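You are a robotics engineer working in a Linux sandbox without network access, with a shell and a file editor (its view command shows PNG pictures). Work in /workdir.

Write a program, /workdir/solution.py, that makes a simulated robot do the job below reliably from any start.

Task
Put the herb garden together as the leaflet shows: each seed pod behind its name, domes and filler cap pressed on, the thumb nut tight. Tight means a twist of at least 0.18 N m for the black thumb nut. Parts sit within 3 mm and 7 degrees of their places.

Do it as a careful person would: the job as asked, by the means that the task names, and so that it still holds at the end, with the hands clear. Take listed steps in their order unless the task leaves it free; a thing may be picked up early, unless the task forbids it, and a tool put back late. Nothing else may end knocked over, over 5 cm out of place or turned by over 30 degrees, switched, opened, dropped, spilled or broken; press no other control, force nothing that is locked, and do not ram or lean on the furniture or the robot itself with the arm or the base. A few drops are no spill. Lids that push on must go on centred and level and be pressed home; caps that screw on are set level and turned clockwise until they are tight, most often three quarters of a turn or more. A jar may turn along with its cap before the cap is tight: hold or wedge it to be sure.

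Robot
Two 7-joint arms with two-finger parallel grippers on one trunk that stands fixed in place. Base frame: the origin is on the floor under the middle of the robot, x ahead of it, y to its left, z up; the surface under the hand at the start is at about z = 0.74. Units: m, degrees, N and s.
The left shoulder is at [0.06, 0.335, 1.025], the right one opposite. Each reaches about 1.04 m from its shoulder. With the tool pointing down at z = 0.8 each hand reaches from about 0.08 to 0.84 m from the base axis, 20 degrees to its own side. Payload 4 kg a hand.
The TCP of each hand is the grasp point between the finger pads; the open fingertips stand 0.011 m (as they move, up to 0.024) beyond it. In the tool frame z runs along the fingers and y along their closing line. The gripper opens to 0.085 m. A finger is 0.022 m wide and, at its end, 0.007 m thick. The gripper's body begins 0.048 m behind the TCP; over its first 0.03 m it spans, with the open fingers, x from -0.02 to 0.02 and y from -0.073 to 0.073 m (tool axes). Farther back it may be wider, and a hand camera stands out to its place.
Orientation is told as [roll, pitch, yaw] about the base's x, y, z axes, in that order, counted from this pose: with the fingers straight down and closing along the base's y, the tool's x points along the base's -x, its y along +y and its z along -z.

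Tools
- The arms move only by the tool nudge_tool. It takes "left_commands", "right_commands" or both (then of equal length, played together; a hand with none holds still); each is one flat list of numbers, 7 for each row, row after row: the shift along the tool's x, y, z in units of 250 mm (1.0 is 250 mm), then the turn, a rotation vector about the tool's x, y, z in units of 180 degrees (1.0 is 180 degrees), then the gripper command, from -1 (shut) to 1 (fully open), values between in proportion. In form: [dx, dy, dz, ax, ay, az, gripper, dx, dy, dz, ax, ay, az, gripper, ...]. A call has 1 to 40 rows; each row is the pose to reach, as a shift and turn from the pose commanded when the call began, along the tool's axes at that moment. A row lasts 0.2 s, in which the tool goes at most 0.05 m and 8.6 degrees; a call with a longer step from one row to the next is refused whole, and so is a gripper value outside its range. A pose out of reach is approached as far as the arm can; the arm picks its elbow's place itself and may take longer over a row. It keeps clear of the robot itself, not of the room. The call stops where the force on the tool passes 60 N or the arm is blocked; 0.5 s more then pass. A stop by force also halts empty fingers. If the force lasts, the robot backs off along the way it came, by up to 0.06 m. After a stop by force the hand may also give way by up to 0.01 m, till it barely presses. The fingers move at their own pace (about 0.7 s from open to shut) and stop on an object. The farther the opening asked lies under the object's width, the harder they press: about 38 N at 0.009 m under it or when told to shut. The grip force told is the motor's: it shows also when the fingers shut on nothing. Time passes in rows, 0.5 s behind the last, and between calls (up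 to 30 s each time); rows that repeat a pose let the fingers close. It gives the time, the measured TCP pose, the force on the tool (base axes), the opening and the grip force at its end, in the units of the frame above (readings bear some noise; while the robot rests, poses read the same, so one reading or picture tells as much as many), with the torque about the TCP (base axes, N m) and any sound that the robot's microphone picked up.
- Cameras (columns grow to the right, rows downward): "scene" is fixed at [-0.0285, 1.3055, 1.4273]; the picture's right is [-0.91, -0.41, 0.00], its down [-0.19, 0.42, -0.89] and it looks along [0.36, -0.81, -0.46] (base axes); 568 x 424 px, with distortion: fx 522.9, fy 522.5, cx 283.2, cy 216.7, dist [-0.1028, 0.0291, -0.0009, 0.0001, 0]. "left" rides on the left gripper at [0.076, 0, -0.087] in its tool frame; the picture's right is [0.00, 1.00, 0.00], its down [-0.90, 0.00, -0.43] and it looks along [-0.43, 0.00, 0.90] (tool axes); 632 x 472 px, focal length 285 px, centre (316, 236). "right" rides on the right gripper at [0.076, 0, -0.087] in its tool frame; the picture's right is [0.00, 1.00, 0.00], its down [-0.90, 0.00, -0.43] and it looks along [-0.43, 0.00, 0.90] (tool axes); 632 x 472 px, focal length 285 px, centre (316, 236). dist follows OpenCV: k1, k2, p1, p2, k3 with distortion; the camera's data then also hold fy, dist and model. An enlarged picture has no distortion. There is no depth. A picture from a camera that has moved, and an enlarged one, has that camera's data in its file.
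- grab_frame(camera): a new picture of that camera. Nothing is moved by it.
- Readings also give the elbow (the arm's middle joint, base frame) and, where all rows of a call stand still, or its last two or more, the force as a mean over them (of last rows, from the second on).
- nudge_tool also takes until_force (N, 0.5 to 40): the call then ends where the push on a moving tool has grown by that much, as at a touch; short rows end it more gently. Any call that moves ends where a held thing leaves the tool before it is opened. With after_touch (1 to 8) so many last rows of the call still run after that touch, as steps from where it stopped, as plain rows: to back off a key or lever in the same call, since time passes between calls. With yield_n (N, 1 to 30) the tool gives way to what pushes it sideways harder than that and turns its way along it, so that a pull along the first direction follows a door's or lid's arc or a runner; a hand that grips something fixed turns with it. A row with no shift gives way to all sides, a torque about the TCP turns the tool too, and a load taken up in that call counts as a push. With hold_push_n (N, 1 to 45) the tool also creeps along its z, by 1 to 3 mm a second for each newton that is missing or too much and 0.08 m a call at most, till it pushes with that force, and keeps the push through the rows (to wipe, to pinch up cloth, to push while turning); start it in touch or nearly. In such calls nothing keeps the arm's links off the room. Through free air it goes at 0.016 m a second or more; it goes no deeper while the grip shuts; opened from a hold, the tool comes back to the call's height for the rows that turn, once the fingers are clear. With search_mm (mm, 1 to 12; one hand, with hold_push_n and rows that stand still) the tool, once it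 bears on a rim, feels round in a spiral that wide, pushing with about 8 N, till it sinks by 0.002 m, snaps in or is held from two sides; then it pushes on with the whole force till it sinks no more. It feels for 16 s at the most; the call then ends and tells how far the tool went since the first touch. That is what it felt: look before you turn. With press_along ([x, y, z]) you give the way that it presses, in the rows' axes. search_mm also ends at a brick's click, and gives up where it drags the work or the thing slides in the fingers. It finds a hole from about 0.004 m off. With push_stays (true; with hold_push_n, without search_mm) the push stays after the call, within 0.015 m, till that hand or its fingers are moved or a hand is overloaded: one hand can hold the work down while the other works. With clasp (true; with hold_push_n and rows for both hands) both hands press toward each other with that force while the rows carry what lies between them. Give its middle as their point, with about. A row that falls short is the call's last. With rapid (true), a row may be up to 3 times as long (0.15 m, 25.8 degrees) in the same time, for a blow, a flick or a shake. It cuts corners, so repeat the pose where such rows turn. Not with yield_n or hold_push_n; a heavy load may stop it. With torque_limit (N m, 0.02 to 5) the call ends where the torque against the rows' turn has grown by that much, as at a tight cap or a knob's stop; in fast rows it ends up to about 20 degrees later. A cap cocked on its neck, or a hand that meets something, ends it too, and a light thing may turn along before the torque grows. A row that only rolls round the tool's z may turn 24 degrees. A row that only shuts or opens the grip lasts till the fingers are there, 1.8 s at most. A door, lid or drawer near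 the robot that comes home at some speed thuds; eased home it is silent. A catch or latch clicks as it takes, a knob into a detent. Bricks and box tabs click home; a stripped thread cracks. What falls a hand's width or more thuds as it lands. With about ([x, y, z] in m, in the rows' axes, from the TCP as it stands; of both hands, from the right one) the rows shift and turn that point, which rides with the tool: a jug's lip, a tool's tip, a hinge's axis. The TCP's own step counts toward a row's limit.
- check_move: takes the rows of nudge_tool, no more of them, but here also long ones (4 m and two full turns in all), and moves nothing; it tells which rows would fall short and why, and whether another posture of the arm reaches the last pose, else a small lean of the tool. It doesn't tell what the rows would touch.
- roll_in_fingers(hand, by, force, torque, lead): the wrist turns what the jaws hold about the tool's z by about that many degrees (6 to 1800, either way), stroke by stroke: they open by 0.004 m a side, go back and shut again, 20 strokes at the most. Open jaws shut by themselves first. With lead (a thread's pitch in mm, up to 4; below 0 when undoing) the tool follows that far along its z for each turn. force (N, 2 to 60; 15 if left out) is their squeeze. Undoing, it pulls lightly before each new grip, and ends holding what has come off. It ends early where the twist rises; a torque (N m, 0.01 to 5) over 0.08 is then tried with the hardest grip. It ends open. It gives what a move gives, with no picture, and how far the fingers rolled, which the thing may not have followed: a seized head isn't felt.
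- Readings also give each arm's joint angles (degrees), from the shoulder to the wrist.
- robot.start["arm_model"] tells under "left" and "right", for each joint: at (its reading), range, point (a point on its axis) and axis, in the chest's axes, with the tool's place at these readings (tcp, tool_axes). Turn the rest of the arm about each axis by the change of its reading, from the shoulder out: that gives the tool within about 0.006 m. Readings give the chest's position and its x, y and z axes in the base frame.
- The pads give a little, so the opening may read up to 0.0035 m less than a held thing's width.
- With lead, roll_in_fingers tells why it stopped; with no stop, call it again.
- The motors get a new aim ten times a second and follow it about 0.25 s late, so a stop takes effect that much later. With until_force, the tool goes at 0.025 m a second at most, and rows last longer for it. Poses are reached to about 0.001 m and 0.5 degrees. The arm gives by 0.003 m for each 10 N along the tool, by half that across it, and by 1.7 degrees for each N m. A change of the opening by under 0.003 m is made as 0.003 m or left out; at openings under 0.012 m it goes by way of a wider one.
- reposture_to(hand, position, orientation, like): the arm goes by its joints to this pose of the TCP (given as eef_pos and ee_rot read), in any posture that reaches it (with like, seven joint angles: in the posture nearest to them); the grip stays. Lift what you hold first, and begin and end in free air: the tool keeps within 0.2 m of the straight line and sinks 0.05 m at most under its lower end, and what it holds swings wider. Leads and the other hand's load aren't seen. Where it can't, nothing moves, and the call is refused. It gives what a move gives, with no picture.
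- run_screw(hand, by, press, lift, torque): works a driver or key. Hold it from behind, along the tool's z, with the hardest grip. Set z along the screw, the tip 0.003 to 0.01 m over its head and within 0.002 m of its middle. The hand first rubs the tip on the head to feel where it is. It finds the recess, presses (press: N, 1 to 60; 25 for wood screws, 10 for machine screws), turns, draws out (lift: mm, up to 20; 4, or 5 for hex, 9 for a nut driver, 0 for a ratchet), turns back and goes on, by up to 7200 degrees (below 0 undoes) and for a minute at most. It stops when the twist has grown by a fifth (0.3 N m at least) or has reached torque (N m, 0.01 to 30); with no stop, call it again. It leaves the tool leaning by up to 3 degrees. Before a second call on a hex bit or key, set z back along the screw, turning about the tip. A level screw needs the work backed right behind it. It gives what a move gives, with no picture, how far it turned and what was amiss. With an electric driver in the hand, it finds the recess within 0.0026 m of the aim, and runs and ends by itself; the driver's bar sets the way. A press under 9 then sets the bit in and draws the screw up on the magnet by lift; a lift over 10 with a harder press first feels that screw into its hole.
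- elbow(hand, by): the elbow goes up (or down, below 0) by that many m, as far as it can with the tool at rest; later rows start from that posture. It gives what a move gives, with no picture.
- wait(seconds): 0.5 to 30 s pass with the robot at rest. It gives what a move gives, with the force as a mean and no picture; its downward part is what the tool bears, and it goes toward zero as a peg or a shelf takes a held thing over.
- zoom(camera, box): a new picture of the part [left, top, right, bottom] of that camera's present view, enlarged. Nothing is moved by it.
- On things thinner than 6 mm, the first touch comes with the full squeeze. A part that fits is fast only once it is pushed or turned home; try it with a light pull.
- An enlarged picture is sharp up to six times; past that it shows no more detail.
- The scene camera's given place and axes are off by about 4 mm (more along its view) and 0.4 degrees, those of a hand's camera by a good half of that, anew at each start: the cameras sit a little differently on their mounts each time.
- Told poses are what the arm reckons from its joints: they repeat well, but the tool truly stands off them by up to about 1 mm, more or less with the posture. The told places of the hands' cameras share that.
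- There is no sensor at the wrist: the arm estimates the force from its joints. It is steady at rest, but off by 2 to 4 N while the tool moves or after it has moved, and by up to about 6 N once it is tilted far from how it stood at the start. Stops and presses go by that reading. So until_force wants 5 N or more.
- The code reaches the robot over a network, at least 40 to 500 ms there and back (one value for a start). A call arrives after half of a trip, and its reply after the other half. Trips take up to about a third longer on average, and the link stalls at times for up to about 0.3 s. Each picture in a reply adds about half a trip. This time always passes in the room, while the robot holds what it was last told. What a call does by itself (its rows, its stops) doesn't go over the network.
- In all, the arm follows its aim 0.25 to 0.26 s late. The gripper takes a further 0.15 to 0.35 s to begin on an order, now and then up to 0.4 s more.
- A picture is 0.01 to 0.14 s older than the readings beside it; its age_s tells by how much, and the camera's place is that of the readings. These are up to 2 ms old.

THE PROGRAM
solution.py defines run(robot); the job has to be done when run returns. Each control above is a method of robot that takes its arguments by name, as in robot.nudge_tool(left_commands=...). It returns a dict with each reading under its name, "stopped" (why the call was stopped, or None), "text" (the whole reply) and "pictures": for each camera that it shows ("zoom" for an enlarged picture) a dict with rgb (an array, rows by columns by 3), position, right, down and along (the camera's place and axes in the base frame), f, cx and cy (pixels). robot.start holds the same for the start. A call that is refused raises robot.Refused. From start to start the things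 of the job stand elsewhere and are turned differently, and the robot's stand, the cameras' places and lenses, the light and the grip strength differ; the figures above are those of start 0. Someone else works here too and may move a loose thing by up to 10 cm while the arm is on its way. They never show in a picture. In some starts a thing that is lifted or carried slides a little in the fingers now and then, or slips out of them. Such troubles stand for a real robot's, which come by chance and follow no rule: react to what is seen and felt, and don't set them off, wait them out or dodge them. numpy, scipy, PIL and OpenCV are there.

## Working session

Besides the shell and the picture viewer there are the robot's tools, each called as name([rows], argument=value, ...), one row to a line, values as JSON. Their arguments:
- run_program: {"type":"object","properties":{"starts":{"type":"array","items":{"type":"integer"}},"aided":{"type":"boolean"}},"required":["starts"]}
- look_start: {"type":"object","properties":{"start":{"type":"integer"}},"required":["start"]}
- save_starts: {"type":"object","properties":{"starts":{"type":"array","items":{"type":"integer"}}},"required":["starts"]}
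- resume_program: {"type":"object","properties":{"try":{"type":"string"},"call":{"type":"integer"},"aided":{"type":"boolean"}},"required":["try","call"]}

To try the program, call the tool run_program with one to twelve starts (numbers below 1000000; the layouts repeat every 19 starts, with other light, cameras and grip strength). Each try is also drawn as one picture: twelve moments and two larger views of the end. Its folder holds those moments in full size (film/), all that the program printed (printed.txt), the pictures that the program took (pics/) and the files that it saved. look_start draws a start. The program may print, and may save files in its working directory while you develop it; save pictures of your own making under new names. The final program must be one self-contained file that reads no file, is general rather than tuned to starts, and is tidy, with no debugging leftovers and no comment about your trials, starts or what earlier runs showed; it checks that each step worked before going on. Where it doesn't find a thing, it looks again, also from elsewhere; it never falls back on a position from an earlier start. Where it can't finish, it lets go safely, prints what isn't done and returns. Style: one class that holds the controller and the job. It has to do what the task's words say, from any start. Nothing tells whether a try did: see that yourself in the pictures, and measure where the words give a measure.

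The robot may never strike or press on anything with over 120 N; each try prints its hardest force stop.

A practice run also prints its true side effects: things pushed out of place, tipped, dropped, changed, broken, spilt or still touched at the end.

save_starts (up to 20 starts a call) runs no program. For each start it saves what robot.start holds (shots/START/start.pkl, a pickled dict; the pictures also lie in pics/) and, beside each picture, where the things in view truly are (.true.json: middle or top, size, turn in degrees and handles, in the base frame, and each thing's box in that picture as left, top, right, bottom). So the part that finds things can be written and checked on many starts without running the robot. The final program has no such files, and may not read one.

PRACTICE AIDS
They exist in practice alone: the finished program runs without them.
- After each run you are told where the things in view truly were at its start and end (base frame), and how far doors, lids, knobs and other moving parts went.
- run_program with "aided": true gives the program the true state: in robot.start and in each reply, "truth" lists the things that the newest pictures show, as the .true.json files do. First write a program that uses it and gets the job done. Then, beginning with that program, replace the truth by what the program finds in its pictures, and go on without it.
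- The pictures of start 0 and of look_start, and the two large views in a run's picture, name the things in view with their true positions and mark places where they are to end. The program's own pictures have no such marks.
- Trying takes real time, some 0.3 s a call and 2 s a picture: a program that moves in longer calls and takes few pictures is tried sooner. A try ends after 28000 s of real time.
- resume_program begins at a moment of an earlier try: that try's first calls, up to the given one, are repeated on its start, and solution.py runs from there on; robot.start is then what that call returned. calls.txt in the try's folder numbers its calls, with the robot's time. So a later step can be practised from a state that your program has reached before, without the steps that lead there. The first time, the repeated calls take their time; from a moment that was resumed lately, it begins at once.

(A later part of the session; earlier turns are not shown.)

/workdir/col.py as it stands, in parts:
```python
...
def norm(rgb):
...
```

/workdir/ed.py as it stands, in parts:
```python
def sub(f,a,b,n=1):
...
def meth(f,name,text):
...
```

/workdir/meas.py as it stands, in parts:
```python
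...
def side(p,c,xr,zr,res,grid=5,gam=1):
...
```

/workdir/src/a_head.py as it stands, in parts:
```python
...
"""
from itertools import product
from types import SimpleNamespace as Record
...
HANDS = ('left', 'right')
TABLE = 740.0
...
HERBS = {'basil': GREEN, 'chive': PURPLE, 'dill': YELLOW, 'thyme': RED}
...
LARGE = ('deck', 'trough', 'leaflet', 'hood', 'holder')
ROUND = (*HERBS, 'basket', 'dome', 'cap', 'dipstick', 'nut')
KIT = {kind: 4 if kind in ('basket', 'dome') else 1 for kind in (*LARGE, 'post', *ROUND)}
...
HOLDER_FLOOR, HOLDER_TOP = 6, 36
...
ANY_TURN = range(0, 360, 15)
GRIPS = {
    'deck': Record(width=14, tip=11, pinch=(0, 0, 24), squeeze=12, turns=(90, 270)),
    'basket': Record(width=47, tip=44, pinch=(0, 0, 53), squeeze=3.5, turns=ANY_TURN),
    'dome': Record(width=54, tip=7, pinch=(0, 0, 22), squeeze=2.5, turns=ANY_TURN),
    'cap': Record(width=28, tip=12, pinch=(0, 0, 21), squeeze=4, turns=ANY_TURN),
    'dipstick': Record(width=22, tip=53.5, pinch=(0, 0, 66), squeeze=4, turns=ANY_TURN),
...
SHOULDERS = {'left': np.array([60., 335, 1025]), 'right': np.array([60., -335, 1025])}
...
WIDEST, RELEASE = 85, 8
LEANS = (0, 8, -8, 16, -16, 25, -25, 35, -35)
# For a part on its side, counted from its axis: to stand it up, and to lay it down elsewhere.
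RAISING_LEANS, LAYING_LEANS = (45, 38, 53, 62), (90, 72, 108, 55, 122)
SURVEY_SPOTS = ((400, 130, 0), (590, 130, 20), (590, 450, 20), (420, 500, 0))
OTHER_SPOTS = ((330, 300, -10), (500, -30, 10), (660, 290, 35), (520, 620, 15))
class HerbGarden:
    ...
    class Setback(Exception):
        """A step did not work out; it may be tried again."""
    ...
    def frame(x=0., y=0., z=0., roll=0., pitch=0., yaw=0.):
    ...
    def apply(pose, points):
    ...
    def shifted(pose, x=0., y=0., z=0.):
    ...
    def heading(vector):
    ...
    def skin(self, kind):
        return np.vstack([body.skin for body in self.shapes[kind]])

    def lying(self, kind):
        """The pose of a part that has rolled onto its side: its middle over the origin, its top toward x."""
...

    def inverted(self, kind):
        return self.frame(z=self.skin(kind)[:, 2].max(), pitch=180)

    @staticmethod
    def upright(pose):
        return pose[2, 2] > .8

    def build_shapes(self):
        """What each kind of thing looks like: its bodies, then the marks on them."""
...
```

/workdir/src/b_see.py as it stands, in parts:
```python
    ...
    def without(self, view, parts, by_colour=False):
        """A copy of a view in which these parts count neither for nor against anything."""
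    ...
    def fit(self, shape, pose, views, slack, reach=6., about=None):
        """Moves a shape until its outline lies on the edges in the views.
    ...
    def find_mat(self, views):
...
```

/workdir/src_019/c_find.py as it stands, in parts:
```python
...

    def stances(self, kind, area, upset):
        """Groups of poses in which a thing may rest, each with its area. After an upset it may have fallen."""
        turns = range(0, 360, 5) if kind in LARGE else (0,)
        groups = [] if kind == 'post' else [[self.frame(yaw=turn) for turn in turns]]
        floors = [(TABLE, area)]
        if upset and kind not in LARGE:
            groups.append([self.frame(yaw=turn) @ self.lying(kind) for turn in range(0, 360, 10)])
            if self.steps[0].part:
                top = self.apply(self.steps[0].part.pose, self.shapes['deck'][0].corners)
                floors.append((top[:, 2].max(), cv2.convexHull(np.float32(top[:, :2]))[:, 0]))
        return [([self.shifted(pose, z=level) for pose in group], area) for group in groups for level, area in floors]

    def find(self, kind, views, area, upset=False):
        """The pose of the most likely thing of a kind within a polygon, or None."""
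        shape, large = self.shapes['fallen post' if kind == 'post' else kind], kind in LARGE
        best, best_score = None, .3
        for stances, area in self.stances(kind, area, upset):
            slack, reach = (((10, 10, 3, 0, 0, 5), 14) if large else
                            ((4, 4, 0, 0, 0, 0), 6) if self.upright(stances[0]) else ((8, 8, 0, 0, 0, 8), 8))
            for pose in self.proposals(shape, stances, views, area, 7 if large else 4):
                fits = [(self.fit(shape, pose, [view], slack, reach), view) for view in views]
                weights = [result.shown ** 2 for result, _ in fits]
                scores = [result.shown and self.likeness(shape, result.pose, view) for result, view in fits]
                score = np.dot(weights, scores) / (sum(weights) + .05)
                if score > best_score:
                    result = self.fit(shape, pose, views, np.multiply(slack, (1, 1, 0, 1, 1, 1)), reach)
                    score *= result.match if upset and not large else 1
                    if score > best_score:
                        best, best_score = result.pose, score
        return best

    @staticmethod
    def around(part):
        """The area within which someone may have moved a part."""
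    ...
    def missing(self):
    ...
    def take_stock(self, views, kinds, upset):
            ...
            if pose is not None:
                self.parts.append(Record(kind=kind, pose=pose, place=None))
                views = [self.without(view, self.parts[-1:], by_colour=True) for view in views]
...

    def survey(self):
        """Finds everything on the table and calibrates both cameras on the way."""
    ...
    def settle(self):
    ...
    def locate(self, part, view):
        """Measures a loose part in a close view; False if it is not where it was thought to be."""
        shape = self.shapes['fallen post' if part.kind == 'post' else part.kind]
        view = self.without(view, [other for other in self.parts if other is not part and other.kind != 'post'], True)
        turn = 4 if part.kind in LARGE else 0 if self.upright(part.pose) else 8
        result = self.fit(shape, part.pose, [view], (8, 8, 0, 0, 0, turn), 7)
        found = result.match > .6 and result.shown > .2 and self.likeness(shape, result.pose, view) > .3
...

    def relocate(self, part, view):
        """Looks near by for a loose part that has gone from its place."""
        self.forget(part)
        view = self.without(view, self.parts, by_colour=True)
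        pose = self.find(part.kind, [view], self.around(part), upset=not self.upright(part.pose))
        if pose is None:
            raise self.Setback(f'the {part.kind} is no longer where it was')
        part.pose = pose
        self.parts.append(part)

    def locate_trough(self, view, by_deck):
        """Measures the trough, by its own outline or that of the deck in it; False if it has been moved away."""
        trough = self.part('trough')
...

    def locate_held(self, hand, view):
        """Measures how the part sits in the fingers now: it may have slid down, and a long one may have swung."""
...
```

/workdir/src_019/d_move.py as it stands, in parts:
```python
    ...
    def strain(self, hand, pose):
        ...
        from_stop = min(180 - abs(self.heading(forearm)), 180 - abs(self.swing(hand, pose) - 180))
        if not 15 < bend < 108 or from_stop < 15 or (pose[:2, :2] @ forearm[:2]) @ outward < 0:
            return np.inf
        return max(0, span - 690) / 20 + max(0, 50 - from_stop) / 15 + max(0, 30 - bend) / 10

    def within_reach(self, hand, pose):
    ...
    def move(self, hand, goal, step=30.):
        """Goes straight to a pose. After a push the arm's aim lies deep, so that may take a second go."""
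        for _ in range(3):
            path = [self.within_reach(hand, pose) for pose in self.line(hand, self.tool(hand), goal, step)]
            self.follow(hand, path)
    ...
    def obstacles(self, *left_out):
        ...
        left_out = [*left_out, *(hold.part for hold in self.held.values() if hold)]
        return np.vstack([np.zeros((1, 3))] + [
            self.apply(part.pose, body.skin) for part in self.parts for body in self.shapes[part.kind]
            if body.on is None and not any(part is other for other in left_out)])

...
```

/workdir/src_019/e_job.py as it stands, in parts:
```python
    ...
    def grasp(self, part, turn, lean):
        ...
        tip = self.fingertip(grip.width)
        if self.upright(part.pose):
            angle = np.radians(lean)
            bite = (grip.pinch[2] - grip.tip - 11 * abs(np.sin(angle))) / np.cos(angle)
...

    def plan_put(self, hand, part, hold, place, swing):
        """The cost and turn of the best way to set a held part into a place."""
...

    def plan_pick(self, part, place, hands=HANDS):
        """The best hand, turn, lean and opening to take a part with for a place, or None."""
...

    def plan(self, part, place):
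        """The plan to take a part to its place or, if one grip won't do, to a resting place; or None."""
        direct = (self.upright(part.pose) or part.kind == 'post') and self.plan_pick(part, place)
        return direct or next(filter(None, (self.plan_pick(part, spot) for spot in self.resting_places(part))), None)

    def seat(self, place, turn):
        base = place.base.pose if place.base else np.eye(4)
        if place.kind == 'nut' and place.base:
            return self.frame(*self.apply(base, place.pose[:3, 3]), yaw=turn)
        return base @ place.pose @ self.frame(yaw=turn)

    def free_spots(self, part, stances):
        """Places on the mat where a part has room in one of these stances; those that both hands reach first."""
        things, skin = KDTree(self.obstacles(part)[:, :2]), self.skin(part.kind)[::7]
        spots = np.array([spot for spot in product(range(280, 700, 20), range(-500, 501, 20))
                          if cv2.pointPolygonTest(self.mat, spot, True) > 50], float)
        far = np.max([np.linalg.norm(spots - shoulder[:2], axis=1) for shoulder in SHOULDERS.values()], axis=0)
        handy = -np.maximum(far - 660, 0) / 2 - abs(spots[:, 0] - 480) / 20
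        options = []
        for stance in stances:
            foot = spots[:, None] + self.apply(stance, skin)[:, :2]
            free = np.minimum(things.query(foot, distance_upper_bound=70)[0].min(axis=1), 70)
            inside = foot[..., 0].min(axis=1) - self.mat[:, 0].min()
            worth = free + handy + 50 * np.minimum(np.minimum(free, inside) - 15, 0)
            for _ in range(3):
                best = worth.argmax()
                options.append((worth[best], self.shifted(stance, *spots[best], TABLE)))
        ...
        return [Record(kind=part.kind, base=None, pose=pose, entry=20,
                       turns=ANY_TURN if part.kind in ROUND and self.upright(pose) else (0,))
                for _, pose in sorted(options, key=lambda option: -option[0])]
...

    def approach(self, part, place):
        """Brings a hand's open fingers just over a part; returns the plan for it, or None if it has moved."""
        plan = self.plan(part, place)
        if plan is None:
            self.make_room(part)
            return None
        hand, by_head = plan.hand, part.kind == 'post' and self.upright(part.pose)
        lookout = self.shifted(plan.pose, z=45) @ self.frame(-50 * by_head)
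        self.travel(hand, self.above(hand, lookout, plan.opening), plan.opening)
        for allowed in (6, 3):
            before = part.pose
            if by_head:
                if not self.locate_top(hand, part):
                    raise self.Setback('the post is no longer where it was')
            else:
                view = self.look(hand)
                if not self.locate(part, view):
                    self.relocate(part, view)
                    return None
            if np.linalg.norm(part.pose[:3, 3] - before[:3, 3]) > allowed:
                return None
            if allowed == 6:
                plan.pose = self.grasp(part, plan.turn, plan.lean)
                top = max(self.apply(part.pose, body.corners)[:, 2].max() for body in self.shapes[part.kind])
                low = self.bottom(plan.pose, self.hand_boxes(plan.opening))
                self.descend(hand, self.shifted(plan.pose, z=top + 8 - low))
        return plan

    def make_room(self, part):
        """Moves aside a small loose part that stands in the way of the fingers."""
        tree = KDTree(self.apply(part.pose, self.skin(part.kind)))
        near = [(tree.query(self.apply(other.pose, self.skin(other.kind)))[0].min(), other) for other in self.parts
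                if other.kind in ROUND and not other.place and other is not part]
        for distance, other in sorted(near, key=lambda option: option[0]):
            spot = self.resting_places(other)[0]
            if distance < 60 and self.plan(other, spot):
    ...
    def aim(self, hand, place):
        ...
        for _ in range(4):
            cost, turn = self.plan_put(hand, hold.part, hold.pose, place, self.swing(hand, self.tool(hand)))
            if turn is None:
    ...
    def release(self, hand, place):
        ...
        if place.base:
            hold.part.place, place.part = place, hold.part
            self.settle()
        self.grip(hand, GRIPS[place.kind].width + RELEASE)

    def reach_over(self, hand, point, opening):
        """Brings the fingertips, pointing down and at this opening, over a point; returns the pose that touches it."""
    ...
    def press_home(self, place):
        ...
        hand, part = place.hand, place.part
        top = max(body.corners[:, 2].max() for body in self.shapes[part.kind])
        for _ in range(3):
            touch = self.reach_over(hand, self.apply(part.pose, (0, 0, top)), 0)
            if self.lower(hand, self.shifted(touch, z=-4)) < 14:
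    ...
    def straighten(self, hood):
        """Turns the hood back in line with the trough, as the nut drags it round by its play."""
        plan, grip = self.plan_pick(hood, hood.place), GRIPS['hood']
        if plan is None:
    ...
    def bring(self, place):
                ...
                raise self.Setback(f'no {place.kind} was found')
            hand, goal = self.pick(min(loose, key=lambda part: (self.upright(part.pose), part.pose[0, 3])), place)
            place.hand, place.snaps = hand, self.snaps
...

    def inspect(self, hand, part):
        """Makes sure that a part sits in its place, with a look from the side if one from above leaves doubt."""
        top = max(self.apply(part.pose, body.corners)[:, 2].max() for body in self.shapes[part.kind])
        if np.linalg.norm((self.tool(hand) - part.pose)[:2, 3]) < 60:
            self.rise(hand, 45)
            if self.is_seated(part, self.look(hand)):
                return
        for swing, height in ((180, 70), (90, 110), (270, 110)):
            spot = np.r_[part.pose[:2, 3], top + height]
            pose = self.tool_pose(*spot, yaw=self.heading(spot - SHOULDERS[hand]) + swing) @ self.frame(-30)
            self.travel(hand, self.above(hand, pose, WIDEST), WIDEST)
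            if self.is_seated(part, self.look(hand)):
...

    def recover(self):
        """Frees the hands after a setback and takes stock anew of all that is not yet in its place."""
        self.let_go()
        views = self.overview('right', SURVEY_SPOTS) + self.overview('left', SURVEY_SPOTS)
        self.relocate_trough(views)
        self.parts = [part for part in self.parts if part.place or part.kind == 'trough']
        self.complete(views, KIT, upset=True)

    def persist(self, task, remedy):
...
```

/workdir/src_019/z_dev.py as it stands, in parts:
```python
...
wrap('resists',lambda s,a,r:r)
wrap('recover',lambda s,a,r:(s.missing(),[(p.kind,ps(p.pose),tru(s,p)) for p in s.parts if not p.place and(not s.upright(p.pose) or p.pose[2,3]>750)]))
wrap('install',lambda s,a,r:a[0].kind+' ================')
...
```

View /workdir/v/m1.png

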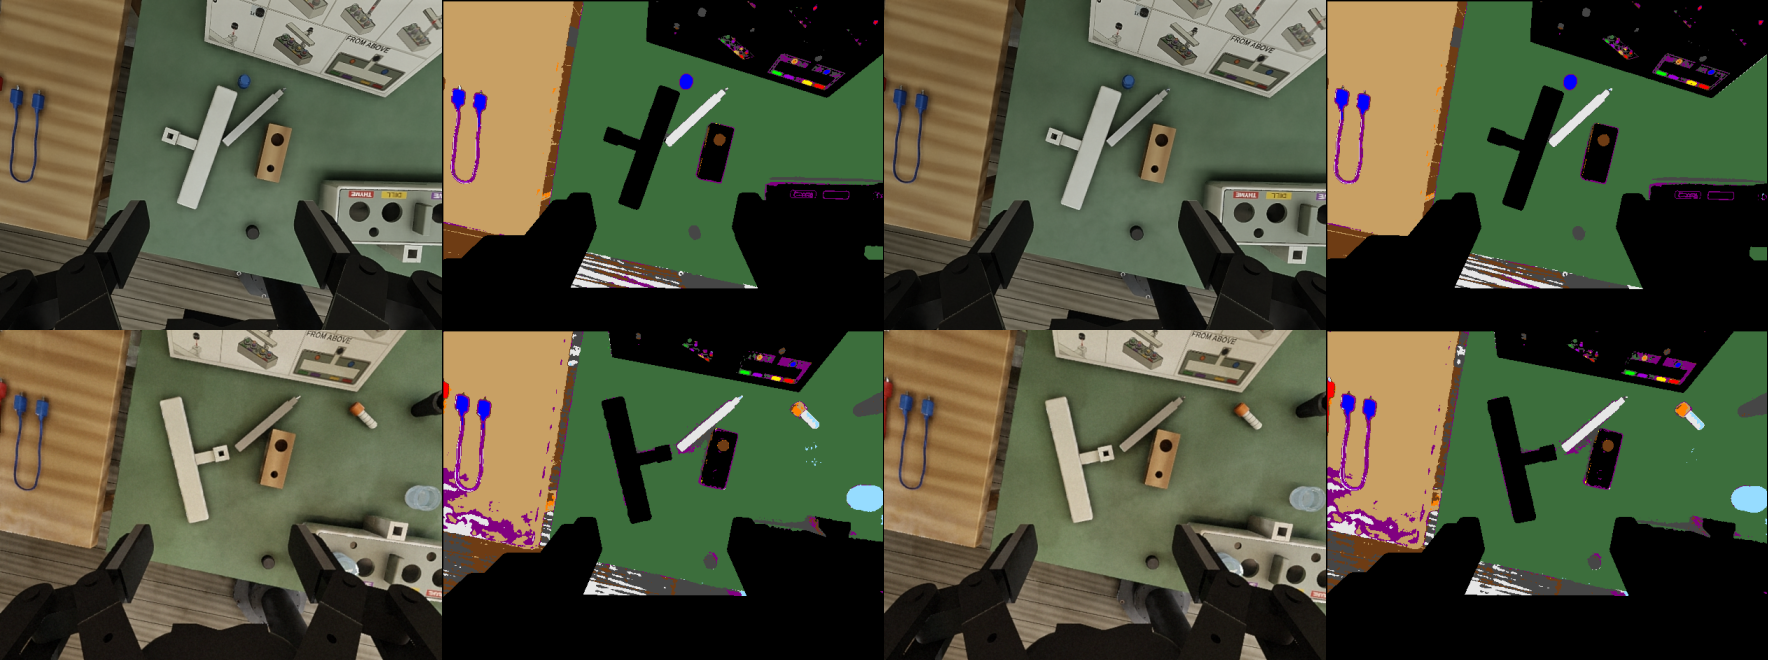

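```bash
cd /workdir; cat > t37.py <<'E'
from tp import *
import glob,re
g=G(0)
for f in sorted(glob.glob('runs/01[5-9]_start*/log.txt')):
    H=[]
    for l in open(f):
        m=re.search(r'c(\d+)   \. ([lr]) \d+ (?:\{.*?\})? ?(\[.*?\]) (\[.*?\]) F',l)
        if m:
            h='left' if m[2]=='l' else 'right'; T=g.tool_pose(*eval(m[3]),*eval(m[4])); w=g.wrist(h,T)
            H.append((g.heading(w)*-np.sign(SHOULDERS[h][1]),int(m[1]),m[2],(w+SHOULDERS[h]).round().tolist()))
    H.sort(reverse=True); print(f[5:17],[(round(a),b,c,d) for a,b,c,d in H[:1]],round(H[10][0]), 'out',round(H[-1][0]))
E
python t37.py
```

```text
015_start20/ [(63, 1092, 'l', [361.0, -259.0, 1270.0])] 59 out -32
015_start21/ [(55, 290, 'l', [447.0, -223.0, 1083.0])] 48 out -29
015_start23/ [(50, 180, 'r', [501.0, 197.0, 1184.0])] 50 out -29
015_start25/ [(55, 79, 'r', [415.0, 164.0, 1203.0])] 50 out -32
015_start26/ [(46, 30, 'r', [412.0, 25.0, 1153.0])] 39 out -29
015_start27/ [(58, 335, 'r', [371.0, 168.0, 1097.0])] 49 out -29
015_start30/ [(64, 303, 'r', [303.0, 164.0, 1078.0])] 53 out -40
015_start32/ [(51, 22, 'l', [397.0, -85.0, 1152.0])] 44 out -32
015_start34/ [(53, 235, 'r', [428.0, 145.0, 1161.0])] 42 out -29
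015_start35/ [(57, 68, 'l', [401.0, -197.0, 1160.0])] 51 out -32
015_start36/ [(53, 255, 'r', [454.0, 197.0, 1102.0])] 47 out -29
015_start37/ [(61, 349, 'l', [369.0, -224.0, 1280.0])] 57 out -29
016_start20/ [(53, 31, 'r', [388.0, 101.0, 1153.0])] 35 out -29
016_start30/ [(64, 110, 'r', [302.0, 165.0, 1162.0])] 53 out -29
016_start34/ [(57, 126, 'r', [402.0, 186.0, 1166.0])] 48 out -29
016_start37/ [(49, 24, 'l', [370.0, -22.0, 1152.0])] 40 out -29
017_start38/ [(69, 126, 'l', [283.0, -244.0, 1160.0])] 58 out -29
017_start39/ [(61, 172, 'l', [386.0, -265.0, 1108.0])] 54 out -29
017_start41/ [(54, 31, 'r', [340.0, 53.0, 1152.0])] 49 out -29
017_start43/ [(59, 24, 'l', [337.0, -123.0, 1152.0])] 38 out -31
017_start44/ [(49, 23, 'l', [419.0, -80.0, 1152.0])] 38 out -29
017_start47/ [(72, 155, 'l', [259.0, -264.0, 1115.0])] 55 out -47
017_start48/ [(56, 186, 'r', [427.0, 219.0, 1188.0])] 56 out -29
017_start50/ [(67, 170, 'l', [306.0, -245.0, 1153.0])] 58 out -29
017_start51/ [(51, 23, 'l', [398.0, -81.0, 1153.0])] 45 out -29
017_start53/ [(57, 320, 'r', [401.0, 183.0, 1078.0])] 45 out -29
017_start54/ [(47, 31, 'r', [390.0, 14.0, 1152.0])] 37 out -29
017_start56/ [(49, 23, 'l', [370.0, -22.0, 1153.0])] 39 out -29
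018_start39/ [(61, 174, 'l', [388.0, -265.0, 1075.0])] 54 out -29
018_start43/ [(61, 297, 'r', [344.0, 179.0, 1096.0])] 52 out -32
018_start44/ [(51, 289, 'l', [393.0, -70.0, 1285.0])] 47 out -29
018_start47/ [(72, 153, 'l', [258.0, -267.0, 1159.0])] 64 out -48
018_start51/ [(51, 23, 'l', [397.0, -81.0, 1152.0])] 45 out -32
018_start54/ [(58, 54, 'l', [399.0, -197.0, 1159.0])] 51 out -29
018_start56/ [(50, 250, 'r', [502.0, 196.0, 1102.0])] 44 out -29
019_start20/ [(68, 699, 'l', [207.0, -31.0, 1159.0])] 55 out -32
019_start23/ [(52, 133, 'r', [453.0, 175.0, 1202.0])] 50 out -32
019_start37/ [(81, 762, 'r', [158.0, 297.0, 1089.0])] 69 out -30
```

```bash
cd /workdir; python - <<'E'
from ed import *
sub('a',"""# For a part on its side, counted from its axis: to stand it up, and to lay it down elsewhere.
RAISING_LEANS, LAYING_LEANS = (45, 38, 53, 62), (90, 72, 108, 55, 122)
""","")
sub('a','''    def inverted(self, kind):
        return self.frame(z=self.skin(kind)[:, 2].max(), pitch=180)

    @staticmethod
    def upright(pose):
        return pose[2, 2] > .8
''','''    def inverted(self, kind):
        return self.frame(z=self.skin(kind)[:, 2].max(), pitch=180)

    @staticmethod
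    def tipped(pose):
        """By how many quarter turns a part is tipped: 0 upright, 1 on its side, 2 upside down."""
        return int(round(1 - pose[2, 2]))
''')
sub('d',"""        if not 15 < bend < 108 or from_stop < 15 or (pose[:2, :2] @ forearm[:2]) @ outward < 0:
            return np.inf
        return max(0, span - 690) / 20 + max(0, 50 - from_stop) / 15 + max(0, 30 - bend) / 10
""","""        across = -self.heading(wrist) * np.sign(SHOULDERS[hand][1])
        if not 15 < bend < 108 or from_stop < 15 or across > 73 or (pose[:2, :2] @ forearm[:2]) @ outward < 0:
            return np.inf
        return np.maximum([span - 690, 50 - from_stop, 30 - bend, across - 60], 0) @ (1 / 20, 1 / 15, 1 / 10, 1 / 8)
""")
meth('c','stances','''
    def stances(self, kind, area, upset):
        """Groups of poses in which a thing may rest, each with its area. After an upset it may have fallen."""
        turns = range(0, 360, 5) if kind in LARGE else (0,)
        groups = [] if kind == 'post' else [[self.frame(yaw=turn) for turn in turns]]
        floors = [(TABLE, area)]
        if upset and kind not in LARGE:
            lying = self.lying(kind)
            groups.append([self.frame(yaw=turn) @ lying for turn in range(0, 360, 10 if kind in ROUND else 4)])
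            groups += [[self.inverted(kind)]] * (kind in ROUND)
            if self.steps[0].part:
                top = self.apply(self.steps[0].part.pose, self.shapes['deck'][0].corners)
                floors.append((top[:, 2].max(), cv2.convexHull(np.float32(top[:, :2]))[:, 0]))
        return [([self.shifted(pose, z=level) for pose in group], area) for group in groups for level, area in floors]

    def looks(self, kind):
        return self.shapes['fallen post' if kind == 'post' else kind]

    def weigh(self, kind, pose, views):
        """The fit of a loose thing to the views, with the `likeness` of its colours; None if it isn't there."""
        shape, lying = self.looks(kind), self.tipped(pose) == 1
        slack, reach = (((10, 10, 3, 0, 0, 5), 14) if kind in LARGE else
                        ((8, 8, 0, 0, 0, 8), 8) if lying else ((4, 4, 0, 0, 0, 0), 6))
        fits = [(self.fit(shape, pose, [view], slack, reach), view) for view in views]
        weights = np.array([result.shown ** 2 for result, _ in fits])
        scores = [result.shown and self.likeness(shape, result.pose, view) for result, view in fits]
        likeness = max(weights * scores) if kind == 'post' else weights @ scores / (weights.sum() + .05)
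        if likeness <= .3:
            return None
        result = self.fit(shape, pose, views, np.multiply(slack, (1, 1, 0, 1, 1, 1)), reach)
        result.likeness = likeness
        return result
''')
meth('c','find','''
    def find(self, kind, views, area, upset=False):
        """The pose of the most likely thing of a kind within a polygon, or None.

        A fallen part has much the same colours in any stance, so its edges decide between them.
        """
        found = [self.weigh(kind, pose, views) for stances, area in self.stances(kind, area, upset)
                 for pose in self.proposals(self.looks(kind), stances, views, area, 7 if kind in LARGE else 4)]
        if upset and kind not in LARGE:
            ranks = [(fit.likeness * fit.sharp * fit.count ** .2, fit.pose) for fit in found
                     if fit and fit.likeness * fit.match > .3]
        else:
            ranks = [(fit.likeness, fit.pose) for fit in found if fit]
        return max(ranks, key=lambda rank: rank[0], default=(0, None))[1]
''')
sub('c',"self.parts.append(Record(kind=kind, pose=pose, place=None))","self.parts.append(Record(kind=kind, pose=pose, place=None, upset=upset and kind in ROUND))")
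sub('c',"""        shape = self.shapes['fallen post' if part.kind == 'post' else part.kind]
        view = self.without(view, [other for other in self.parts if other is not part and other.kind != 'post'], True)
        turn = 4 if part.kind in LARGE else 0 if self.upright(part.pose) else 8
""","""        shape = self.looks(part.kind)
        view = self.without(view, [other for other in self.parts if other is not part and other.kind != 'post'], True)
        turn = 4 if part.kind in LARGE else 8 * (self.tipped(part.pose) == 1)
""")
meth('c','relocate','''
    def relocate(self, part, view):
        """Looks near by for a loose part that has gone from its place, or whose stance is in doubt."""
        self.forget(part)
        view = self.without(view, self.parts, by_colour=True)
        pose = self.find(part.kind, [view], self.around(part), part.upset or self.tipped(part.pose))
        if pose is None:
            raise self.Setback(f'the {part.kind} is no longer where it was')
        part.upset = part.upset and np.linalg.norm((pose - part.pose)[:2, 3]) > 40
        part.pose = pose
        self.parts.append(part)
''')
sub('e',"        if self.upright(part.pose):\n            angle","        if not self.tipped(part.pose):\n            angle")
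meth('e','plan_put','''
    def plan_put(self, hand, hold, place, swing, cloud):
        """The cost and turn of the best way to set a held part into a place, with the jaws level."""
        on_stud = place.kind == 'nut' and place.base
        if on_stud and hold[2, 2] > -.995:
            return np.inf, None
        width, options = GRIPS[place.kind].width, []
        for turn in place.turns:
            pose = self.seat(place, turn) @ np.linalg.inv(hold)
            if abs(pose[2, 1]) < .13:
                options.append((self.awkwardness(hand, pose, place.entry + 15)
                                + abs(self.swing(hand, pose) - (300 if on_stud else swing)) / 90, turn, pose))
        best = np.inf, None
        for cost, turn, pose in sorted(options, key=lambda option: option[0]):
            if cost < best[0]:
                cost += self.crowding(cloud, pose, (width, width + RELEASE), 1 if self.held[hand] else 3.5)
                best = min(best, (cost, turn), key=lambda option: option[0])
        return best
''')
meth('e','plan_pick','''
    def plan_pick(self, part, place, cloud):
        """The best hand, turn, lean and opening to take a part with for a place, or None.

        A part that is to be tipped by a quarter turn is best held so that the hand leans half of it at either end.
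        """
        grip, ideal = GRIPS[part.kind], 45 * (self.tipped(part.pose) + self.tipped(place.pose))
        leans = dict.fromkeys(side * ideal + lean for lean in LEANS for side in (1, -1))
        turns = [turn for turn in grip.turns if abs((part.pose @ self.frame(yaw=turn))[2, 1]) < .13]
        options = []
        for turn, lean in product(turns, leans):
            pose = self.grasp(part, turn, lean)
            for hand in HANDS:
                cost = (self.awkwardness(hand, pose, 50) + abs(abs(lean) - ideal) / 5 + (hand != self.working)
                        + abs(self.swing(hand, pose) - self.swing(hand, self.tool(hand))) / 120
                        + 8 * (part.kind == 'hood' and turn != grip.turns[0]))
                options.append(Record(hand=hand, turn=turn, lean=lean, pose=pose, cost=cost, place=place))
        best, hopeless = Record(cost=np.inf), set()
        for option in sorted(options, key=lambda option: option.cost):
            if option.cost >= best.cost:
                break
            family = option.hand, option.lean, part.kind in ROUND or option.turn
            if family in hopeless:
                continue
            crowding, option.opening = min(
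                (self.crowding(cloud, option.pose, (grip.width, grip.width + spare)) + extra, grip.width + spare)
                for spare, extra in ((16, 0), (9, 2)))
            option.cost += crowding
            if option.cost < best.cost:
                cost, _ = self.plan_put(option.hand, np.linalg.inv(option.pose) @ part.pose, place,
                                        self.swing(option.hand, option.pose), cloud)
                if cost == np.inf:
                    hopeless.add(family)
                option.cost += cost
                best = min(best, option, key=lambda option: option.cost)
        return best if best.cost < np.inf else None
''')
meth('e','plan','''
    def plan(self, part, place):
        """The plan to take a part to its place or, if one grip won't do, a stage nearer to it; or None.

        A fallen part is first stood up. Where that can't be done at once, it is laid down so that it can.
        """
        cloud, tipped = self.obstacles(part), self.tipped(part.pose)
        direct = not tipped and self.plan_pick(part, place, cloud)
        if direct:
            return direct
        standing = self.standing_places(part)

        def set_upright(thing):
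            return next(filter(None, (self.plan_pick(thing, spot, cloud) for spot in standing)), None)

        plan = tipped < 2 and set_upright(part)
        if plan or not tipped:
            return plan
        options = []
        for spot in self.lying_places(part):
            plan = self.plan_pick(part, spot, cloud)
            sequel = plan and set_upright(spot)
            if sequel:
                options.append((plan.cost + sequel.cost, plan))
        return min(options, key=lambda option: option[0], default=(0, None))[1]
''')
sub('e',"""                       turns=ANY_TURN if part.kind in ROUND and self.upright(pose) else (0,))""","""                       turns=(0,) if part.kind in LARGE else GRIPS[part.kind].turns)""")
meth('e','resting_places','''
    def standing_places(self, part):
        """Where to put a part down upright, or to change the grip on it."""
        turns = range(0, 360, 30) if part.kind in LARGE else (0,)
        places = self.free_spots(part, [self.frame(yaw=turn) for turn in turns])[:18]
        if part.kind == 'post':
            places.insert(0, Record(kind='post', base=None, pose=self.shifted(self.part('holder').pose, z=HOLDER_FLOOR),
                                    entry=HOLDER_TOP - HOLDER_FLOOR, turns=GRIPS['post'].turns))
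        return places

    def lying_places(self, part):
        lying = self.lying(part.kind)
        return self.free_spots(part, [self.frame(yaw=turn) @ lying for turn in (70, 110, 180, 250, 290)])
''')
sub('e',"part.kind == 'post' and self.upright(part.pose)","part.kind == 'post' and not self.tipped(part.pose)")
sub('e',"""                if not self.locate_top(hand, part):
                    raise""","""                if not self.locate_top(hand, part):
                    self.forget(part)
                    raise""")
sub('e',"                if not self.locate(part, view):","                if part.upset or not self.locate(part, view):")
sub('e',"spot = self.resting_places(other)[0]","spot = self.standing_places(other)[0]")
sub('e',"""            cost, turn = self.plan_put(hand, hold.part, hold.pose, place, self.swing(hand, self.tool(hand)))""","""            _, turn = self.plan_put(hand, hold.pose, place, self.swing(hand, self.tool(hand)), self.obstacles())""")
sub('e',"""            hold.part.place, place.part = place, hold.part
            self.settle()
""","""            hold.part.place, place.part = place, hold.part
            self.settle()
        else:
            hold.part.upset = place.kind in ROUND
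""")
sub('e',"plan, grip = self.plan_pick(hood, hood.place), GRIPS['hood']","plan, grip = self.plan_pick(hood, hood.place, self.obstacles(hood)), GRIPS['hood']")
sub('e',"key=lambda part: (self.upright(part.pose), part.pose[0, 3])","key=lambda part: (not self.tipped(part.pose), part.pose[0, 3])")
meth('e','let_go','''
    def set_down(self, hand):
        """Puts what a hand holds on the mat, upright if that can be done, or back where it was taken."""
        hold, cloud = self.held[hand], self.obstacles()
        places = self.standing_places(hold.part) + ([] if hold.part.kind in LARGE else self.lying_places(hold.part))
        within_reach = (place for place in places if self.plan_put(hand, hold.pose, place, 180, cloud)[1] is not None)
        for place in (*islice(within_reach, 2), hold.origin):
            try:
                self.insert(hand, place)
                return self.release(hand, place)
            except self.Setback:
                if place is hold.origin or not self.held[hand]:
                    raise

    def let_go(self):
        """Sets down what a hand holds and lifts the working hand clear."""
        for hand in HANDS:
            if self.held[hand]:
                self.set_down(hand)
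        if self.working:
            self.grip(self.working, min(self.gap(self.working) + RELEASE, WIDEST))
            self.rise(self.working, 30)
''')
sub('a',"from itertools import product","from itertools import islice, product")
meth('e','recover','''
    def recover(self):
        """Frees the hands after a setback, makes sure of the loose things and looks for those that are missing."""
        self.let_go()
        views = self.overview('right', SURVEY_SPOTS) + self.overview('left', SURVEY_SPOTS)
        self.review(views)
        self.complete(views, KIT, upset=True)
''')
sub('c','''    def locate_held(self''','''    def review(self, views):
        """Measures the known things anew in views from above, and forgets those that are gone."""
        self.relocate_trough(views)
        for part in [part for part in self.parts if not part.place and part.kind not in ('trough', 'post')]:
            others = [other for other in self.parts if other is not part and other.kind != 'post']
            result = self.weigh(part.kind, part.pose, [self.without(view, others, True) for view in views])
            if result and result.match > .5:
                part.pose = result.pose
            else:
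                self.forget(part)

    def locate_held(self''')
sub('z',"(not s.upright(p.pose) or p.pose[2,3]>750)","(s.tipped(p.pose) or p.upset or p.pose[2,3]>750)")
E
grep -n 'upright(\|resting_places' src/*.py
cat > t38.py <<'E'
from tp import *
import sys,re
# replays the recoveries of a run: t38.py run start [fromcall] [tocall]
run,s=int(sys.argv[1]),int(sys.argv[2]); lo=int(sys.argv[3]) if len(sys.argv)>3 else 0; hi=int(sys.argv[4]) if len(sys.argv)>4 else 1e9
L=open(f'runs/{run:03d}_start{s}/log.txt').read().split('\n'); cur=[]; why=''
for l in L:
    if 'install RAISED' in l: why=l.split('Setback')[1]
    m=re.search(r'c(\d+) view (\d+) \w+ recover',l)
    if m: cur.append(int(m[2])); c=int(m[1])
    elif ' recover (' in l:
        if lo<=c<=hi and ('slipped' in why or len(sys.argv)>5):
            t=time.time(); g=G(s%19); V=[load(run,s,n,g,True) for n in cur[:8]]
            g.parts=[Record(kind=q,pose=p,place=pl and Record(part=1),upset=False) for q,p,pl in V[0].d['parts']]
            g.steps=[Record(part=next((p for p in g.parts if p.kind=='deck' and p.place),None))]; g.settle=lambda:None
            g.mat=g.find_mat(V); m0=g.missing(); P0={id(p):(p.kind,p.pose) for p in g.parts}; keep=list(g.parts)
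            g.review(V); m1=g.missing(); n=len(g.parts)
            print(s,c,why,'missing',m0,'dropped',[(p.kind,ps(p.pose)[:3]) for p in keep if not any(p is q for q in g.parts)],'moved',[(p.kind,np.linalg.norm((p.pose-P0[id(p)][1])[:3,3]).round(1)) for p in g.parts if np.linalg.norm((p.pose-P0[id(p)][1])[:3,3])>3])
            g.take_stock(V,m1,True)
            print('     found',[(p.kind,g.tipped(p.pose),np.round(ps(p.pose)).tolist()) for p in g.parts[n:]],'still',g.missing(),f'{time.time()-t:.0f}s',flush=True)
        cur=[]
E
(timeout 570 python t38.py 19 20 > v/o20.txt 2>&1 &) ; timeout 570 python t38.py 19 37; sleep 20; cat v/o20.txt
```

```text
src/e_job.py:88:        def set_upright(thing):
src/e_job.py:91:        plan = tipped < 2 and set_upright(part)
src/e_job.py:97:            sequel = plan and set_upright(spot)
37 88 ('the deck slipped out of the fingers') missing ['deck'] dropped [] moved []
     found [('deck', 0, [399.0, -55.0, 740.0, 0.0, -0.0, 92.0])] still [] 6s
37 132 ('the basket slipped out of the fingers') missing ['basket'] dropped [] moved []
     found [('basket', 0, [395.0, -512.0, 740.0, 0.0, 0.0, -0.0])] still [] 6s
37 174 ('the basil slipped out of the fingers') missing ['basil'] dropped [] moved []
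     found [('basil', 1, [647.0, -175.0, 755.0, -112.0, 90.0, 0.0])] still [] 6s
37 254 ('the dome slipped out of the fingers') missing ['dome'] dropped [] moved []
     found [('dome', 0, [434.0, -355.0, 740.0, 0.0, -0.0, -0.0])] still [] 5s
37 300 ('the cap slipped out of the fingers') missing ['cap'] dropped [] moved []
     found [('cap', 1, [547.0, 173.0, 751.0, -0.0, 76.0, -84.0])] still [] 6s
37 378 ('the dipstick slipped out of the fingers') missing ['dipstick'] dropped [] moved []
     found [('dipstick', 1, [580.0, 121.0, 747.0, 0.0, 86.0, -27.0])] still [] 5s
37 470 ('the post slipped out of the fingers') missing ['post'] dropped [] moved []
     found [('post', 1, [657.0, 159.0, 749.0, 177.0, 90.0, 0.0])] still [] 6s
37 683 ('the hood slipped out of the fingers') missing ['hood'] dropped [] moved []
     found [('hood', 0, [624.0, 461.0, 740.0, -0.0, 0.0, 13.0])] still [] 4s
37 726 ('the nut slipped out of the fingers') missing ['nut'] dropped [] moved []
     found [('nut', 0, [388.0, 204.0, 740.0, 0.0, -0.0, -0.0])] still [] 5s
37 753 ('the nut slipped out of the fingers') missing ['nut'] dropped [] moved []
     found [('nut', 1, [399.0, 136.0, 755.0, -112.0, 90.0, 0.0])] still [] 6s
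20 64 ('the deck slipped out of the fingers') missing ['deck'] dropped [] moved []
     found [('deck', 0, [443.0, 102.0, 740.0, 0.0, 0.0, -80.0])] still [] 6s
20 128 ('the basket slipped out of the fingers') missing ['basket'] dropped [] moved []
     found [] still ['basket'] 6s
20 200 ('the dome slipped out of the fingers') missing ['basket', 'dome'] dropped [] moved [('dome', np.float64(5.7))]
     found [('dome', 2, [467.0, -398.0, 776.0, 180.0, 0.0, 180.0])] still ['basket'] 7s
20 331 ('the cap slipped out of the fingers') missing ['basket', 'dome', 'cap'] dropped [] moved []
     found [('dome', 2, [613.0, -65.0, 846.0, -180.0, 0.0, 180.0]), ('cap', 2, [685.0, 405.0, 764.0, -180.0, 0.0, -180.0])] still ['basket'] 8s
20 476 ('the dipstick slipped out of the fingers') missing ['basket', 'dipstick'] dropped [('cap', [684.98, 407.56, 740.0])] moved []
     found [('cap', 2, [686.0, 403.0, 764.0, -180.0, 0.0, -180.0])] still ['basket', 'dipstick'] 8s
20 594 ('the post slipped out of the fingers') missing ['post', 'basket', 'dipstick'] dropped [('cap', [685.35, 401.97, 740.0])] moved []
     found [('post', 1, [638.0, 453.0, 749.0, 36.0, 90.0, 0.0]), ('cap', 2, [780.0, 440.0, 764.0, 180.0, 0.0, 180.0])] still ['basket', 'dipstick'] 10s
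20 751 ('the hood slipped out of the fingers') missing ['hood', 'basket', 'dipstick'] dropped [] moved []
     found [('hood', 0, [624.0, 539.0, 740.0, 0.0, -0.0, -8.0])] still ['basket', 'dipstick'] 7s
20 813 ('the nut slipped out of the fingers') missing ['basket', 'dipstick', 'nut'] dropped [('dome', [603.78, -77.44, 837.12])] moved []
     found [('nut', 2, [426.0, 325.0, 758.0, -180.0, 0.0, -180.0])] still ['basket', 'dome', 'dipstick'] 9s
```

```bash
cd /workdir; python - <<'E'
from ed import *
sub('a',"return np.vstack([body.skin for body in self.shapes[kind]])","return np.vstack([body.skin for body in self.shapes[kind] if body.on is None])")
sub('d','''        return np.vstack([np.zeros((1, 3))] + [
            self.apply(part.pose, body.skin) for part in self.parts for body in self.shapes[part.kind]
            if body.on is None and not any(part is other for other in left_out)])''','''        return np.vstack([np.zeros((1, 3))] + [self.apply(part.pose, self.skin(part.kind)) for part in self.parts
                                               if not any(part is other for other in left_out)])''')
E
cat > t39.py <<'E'
from t34 import *
# close-view stance decisions: t39.py run start...
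run=int(sys.argv[1])
for s in map(int,sys.argv[2:]):
    g=G(s%19); out=[]; t=time.time(); last=None
    for n,k,p in views(run,s,ROUND):
        if n-1==last and run<19: continue
        last=n
        v=load(run,s,n,g,True); P=g.frame(*p)
        g.parts=[Record(kind=kk,pose=q,place=None) for kk,q,pl in v.d['parts'] if not(kk==k and np.linalg.norm(q[:2,3]-P[:2,3])<25)]
        dk=[q for (kk,q,pl) in v.d['parts'] if kk=='deck' and pl]; g.steps=[Record(part=dk and Record(pose=dk[0]))]
        Q=g.find(k,[g.without(v,g.parts,True)],g.around(Record(pose=P)),True)
        r='none' if Q is None else f'{g.tipped(Q)}' + (f'@{np.linalg.norm((Q-P)[:3,3]):.0f}' if np.linalg.norm((Q-P)[:2,3])>2.5 else '')
        out.append(f'{n}{k[:3]}:{r}' if r!='0' or run==19 else '.')
    print(s,f'{time.time()-t:.0f}s',*out,flush=True)
E
python -c "
from tp import *
g=G(0)
for k in ROUND+('post',): print(k,ps(g.lying(k)))"
(timeout 560 python t39.py 19 20 23 37 > v/o20.txt 2>&1; timeout 300 python t39.py 17 38 41 48 50 53 >> v/o20.txt ) & timeout 570 python t39.py 18 39 43 44 47 51 54 56; wait; cat v/o20.txt
```

```text
basil [-34.09, 0.0, 14.95, -0.0, 90.0, 0.0]
chive [-34.09, 0.0, 14.95, -0.0, 90.0, 0.0]
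dill [-34.09, 0.0, 14.95, -0.0, 90.0, 0.0]
thyme [-34.09, 0.0, 14.95, -0.0, 90.0, 0.0]
basket [-36.65, 0.0, 15.87, 0.0, 80.0, 0.0]
dome [-21.45, 0.0, 27.12, -0.0, 90.0, 0.0]
cap [-13.23, 0.0, 13.66, -0.0, 90.0, 0.0]
dipstick [-44.83, 0.0, 7.37, 0.0, 86.0, 0.0]
nut [-10.15, 0.0, 15.15, -0.0, 90.0, 0.0]
post [-98.05, 0.03, 8.9, -0.0, 90.0, 0.0]
39 0s
43 0s
44 0s
47 0s
51 0s
54 0s
56 0s
20 17s 30bas:0 31bas:0 48bas:0 49bas:0 52bas:0 53bas:0 56dom:0 57dom:0 74dom:2 75dom:2@36 94dom:2 95dom:2@36 101cap:0 102cap:0 119cap:2@24 120cap:2@24 137cap:2@16 138cap:2@24 139cap:2@24 156cap:2@24 157cap:2@24 158dip:0 159dip:0 292nut:0 293nut:0 310nut:2 311nut:2 337nut:2 338nut:2 364nut:2 365nut:2
23 23s 30bas:0 31bas:0 48bas:0 49bas:0 52bas:0 53bas:0 70bas:1 71bas:1 73bas:1 74bas:1 76bas:0 77bas:0 80dom:0 81dom:0 98dom:2 99dom:2@36 100dom:2 101dom:2 102dom:2 103dom:2 104dom:2 121dom:2 122dom:2 123dom:2 124dom:2 125dom:2@36 147dom:0 148dom:0 151cap:0 152cap:0 169cap:2@24 170cap:2@24 192cap:2@17 193cap:2@24 194cap:2@24 219cap:2@24 220cap:2@24 225dip:0 226dip:none 438nut:0 439nut:0 456nut:0 457nut:0
37 19s 42bas:0 43bas:0 52bas:0 53bas:0 56bas:0 57bas:0 66bas:0 67bas:0 85dom:0 86dom:0 95dom:0 96dom:0 99cap:0 100cap:0 109cap:1 110cap:1 112cap:2@15 113cap:1 115cap:0 116cap:0 119dip:0 120dip:0 129dip:1 130dip:1 132dip:1 133dip:1 135dip:0 136dip:none 145dip:0 146dip:0 231nut:0 232nut:0 241nut:0 242nut:0 251nut:1 252nut:1@8
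38 0s
41 0s
48 0s
50 0s
53 0s
```

```bash
cd /workdir; python - <<'E'
from ed import *
meth('c','relocate','''
    def relocate(self, part, views):
        """Looks near by for a loose part that has gone from its place, or whose stance is in doubt."""
        self.forget(part)
        views = [self.without(view, self.parts, by_colour=True) for view in views]
        pose = self.find(part.kind, views, self.around(part), part.upset)
        if pose is None:
            raise self.Setback(f'the {part.kind} is no longer where it was')
        part.pose, part.upset = pose, False
        self.parts.append(part)
''')
sub('c','''    def survey(self):''','''    def views_of(self, hand, part):
        """Views of a part from above and close by, each from another side."""
        for swing, height in ((180, 70), (90, 110), (270, 110)):
            spot = np.r_[part.pose[:2, 3], self.top(part) + height]
            pose = self.tool_pose(*spot, yaw=self.heading(spot - SHOULDERS[hand]) + swing) @ self.frame(-30)
            self.travel(hand, self.above(hand, pose, WIDEST), WIDEST)
            yield self.look(hand)

    def survey(self):''')
sub('a','''    def lying(self, kind):''','''    def top(self, part):
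        return self.apply(part.pose, self.skin(part.kind))[:, 2].max()

    def lying(self, kind):''')
meth('e','inspect','''
    def inspect(self, hand, part):
        """Makes sure that a part sits in its place, with a look from the side if one from above leaves doubt."""
        if np.linalg.norm((self.tool(hand) - part.pose)[:2, 3]) < 60:
            self.rise(hand, 45)
            if self.is_seated(part, self.look(hand)):
                return
        if not any(self.is_seated(part, view) for view in self.views_of(hand, part)):
            self.forget(part)
            raise self.Setback(f'the {part.kind} is not seen in its place')
''')
meth('e','approach','''
    def approach(self, part, place):
        """Brings a hand's open fingers just over a part; returns the plan for it, or None if it has moved."""
        if part.upset:
            hand = HANDS[int(part.pose[1, 3] < 0)]
            self.relocate(part, list(islice(self.views_of(hand, part), 2)))
        plan = self.plan(part, place)
        if plan is None:
            self.make_room(part)
            return None
        hand, by_head = plan.hand, part.kind == 'post' and not self.tipped(part.pose)
        lookout = self.shifted(plan.pose, z=45) @ self.frame(-50 * by_head)
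        self.travel(hand, self.above(hand, lookout, plan.opening), plan.opening)
        for allowed in (6, 3):
            before = part.pose
            if by_head:
                if not self.locate_top(hand, part):
                    self.forget(part)
                    raise self.Setback('the post is no longer where it was')
            elif not self.locate(part, view := self.look(hand)):
                part.upset = self.tipped(part.pose) > 0
                if not part.upset:
                    self.relocate(part, [view])
                return None
            if np.linalg.norm(part.pose[:3, 3] - before[:3, 3]) > allowed:
                return None
            if allowed == 6:
                plan.pose = self.grasp(part, plan.turn, plan.lean)
                low = self.bottom(plan.pose, self.hand_boxes(plan.opening))
                self.descend(hand, self.shifted(plan.pose, z=self.top(part) + 8 - low))
        return plan
''')
sub('e','''        top = max(body.corners[:, 2].max() for body in self.shapes[part.kind])
        for _ in range(3):
            touch = self.reach_over(hand, self.apply(part.pose, (0, 0, top)), 0)''','''        for _ in range(3):
            touch = self.reach_over(hand, np.r_[part.pose[:2, 3], self.top(part)], 0)''')
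sub('c',"upset=upset and kind in ROUND","upset=upset and kind in ROUND")
E
python --version; sed -i 's/k=re.search(r"locate \\(.(\\w+)., (\\w+), \\\[.\*?\\\], (\\\[.\*?\\\])",b)/XX/' t34.py; grep -n "k=re" t34.py; grep -m2 'locate (' runs/018_start39/log.txt runs/017_start38/log.txt
```

```text
Python 3.13.15
runs/018_start39/log.txt:92 c38 locate ('deck', np.True_, [442.9, 102.6, 740.0, 0.0, 0.0, -78.9], 'err[-0.1, -0.4, -0.0] yaw-79.0 tilt0') (0s)
runs/018_start39/log.txt:95 c40 locate ('deck', np.True_, [442.7, 102.9, 740.0, 0.0, -0.0, -78.8], 'err[-0.3, -0.1, -0.0] yaw-79.0 tilt0') (0s)
runs/017_start38/log.txt:83 c37 locate ('deck', np.True_, [335.5, 109.5, 740.0, 0.0, -0.0, -93.6], 'err[-0.5, -0.5, -0.0] yaw-93.0 tilt0') (0s)
runs/017_start38/log.txt:85 c39 locate ('deck', np.True_, [335.5, 109.6, 740.0, 0.0, -0.0, -93.6], 'err[-0.5, -0.4, -0.0] yaw-93.0 tilt0') (0s)
```

```bash
cd /workdir; python - <<'E'
from ed import *
sub('e','''            elif not self.locate(part, view := self.look(hand)):
                part.upset = self.tipped(part.pose) > 0
                if not part.upset:
                    self.relocate(part, [view])
                return None
''','''            else:
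                view = self.look(hand)
                if not self.locate(part, view):
                    part.upset = self.tipped(part.pose) > 0
                    if not part.upset:
                        self.relocate(part, [view])
                    return None
''')
s=open('t34.py').read()
s=s.replace('''(\\w+), \\[.*?\\], (\\[.*?\\])"''','''([\\w.]+), (?:\\[[^]]*\\], )?(\\[[^]]*\\])[,] '"''')
open('t34.py','w').write(s)
E
grep -n 'k=re' t34.py
cat > dry2.py <<'E'
from tp import *
import sys
# plans for fallen parts: legs needed
for s in map(int,sys.argv[1:]):
    g=G(s%19); g.mount,g.parts,g.mat=pickle.load(open(f'v/survey{s}.pkl','rb')); g.state=dict(g.state); g.steps=g.places(HERBS)
    deck=g.part('deck'); pl=g.steps[0]; pl.base=g.part('trough'); pl.part=deck; deck.place=pl; g.settle()
    rng=np.random.default_rng(s); out=[]; t=time.time()
    for kind,inv in(('basket',0),('basket',1),('dill',0),('dill',1),('dome',0),('dome',1),('cap',0),('cap',1),('dipstick',0),('post',0),('nut',0),('nut',1)):
        part=[p for p in g.parts if p.kind==kind][rng.integers(KIT[kind])]; P0=part.pose
        place=[p for p in g.steps if p.kind==kind][0]; place.base=g.part(place.on)
        cloud=KDTree(g.obstacles(part)[:,:2])
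        for _ in range(200):
            part.pose=g.frame(*(P0[:2,3]+rng.normal(0,60 if kind=='post' else 35,2)),TABLE,yaw=rng.uniform(0,360))@(g.inverted(kind) if inv else g.lying(kind))
            if cloud.query(g.apply(part.pose,g.skin(kind))[:,:2])[0].min()>2: break
        o=kind[:4]+'v'*inv+':'; t1=time.time(); p=part.pose
        for leg in range(4):
            plan=g.plan(part,place)
            if not plan: o+=f'NONE{p[:2,3].round().tolist()}d{cloud.query(g.apply(p,g.skin(kind))[:,:2])[0].min():.0f}'; break
            o+=f"{plan.hand[0]}{plan.lean}{'!' if plan.place is place else '_' if g.tipped(plan.place.pose) else '^'}({plan.cost:.0f})"
            if not g.tipped(plan.place.pose): break
            part.pose=plan.place.pose
        out.append(o+f'{time.time()-t1:.0f}s'); part.pose=P0
    print(s,f'{time.time()-t:.0f}s',*out,flush=True)
E
(timeout 560 python t39.py 18 39 43 44 47 51 54 56 > v/o20.txt 2>&1; timeout 300 python t39.py 17 38 41 48 50 53 >> v/o20.txt ) & timeout 500 python dry2.py 0 2 4 6 7 9; wait; cat v/o20.txt
```

```text
0 294s bask:r45^(8)0s baskv:r-127_(11)l37^(7)47s dill:r-90_(4)l-45^(10)14s dillv:r-127_(5)l-45^(12)45s dome:r-90_(5)r-37^(8)16s domev:l-135_(9)l45^(10)42s cap:l90_(4)l53^(10)22s capv:l-127_(11)l53^(14)50s dips:NONE[670.0, 124.0]d356s post:NONE[712.0, 346.0]d1510s nut:l53^(10)1s nutv:l-127_(8)l53^(15)41s
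Traceback (most recent call last):
  File "/workdir/t39.py", line 6, in <module>
    for n,k,p in views(run,s,ROUND):
                 ~~~~~^^^^^^^^^^^^^
  File "/workdir/t34.py", line 14, in views
    m=re.search(r'view (\d+) \w+ pick',a); XX
                                           ^^
NameError: name 'XX' is not definedTraceback (most recent call last):
  File "/workdir/t39.py", line 6, in <module>
    for n,k,p in views(run,s,ROUND):
                 ~~~~~^^^^^^^^^^^^^
  File "/workdir/t34.py", line 14, in views
    m=re.search(r'view (\d+) \w+ pick',a); XX
                                           ^^
NameError: name 'XX' is not defined
```

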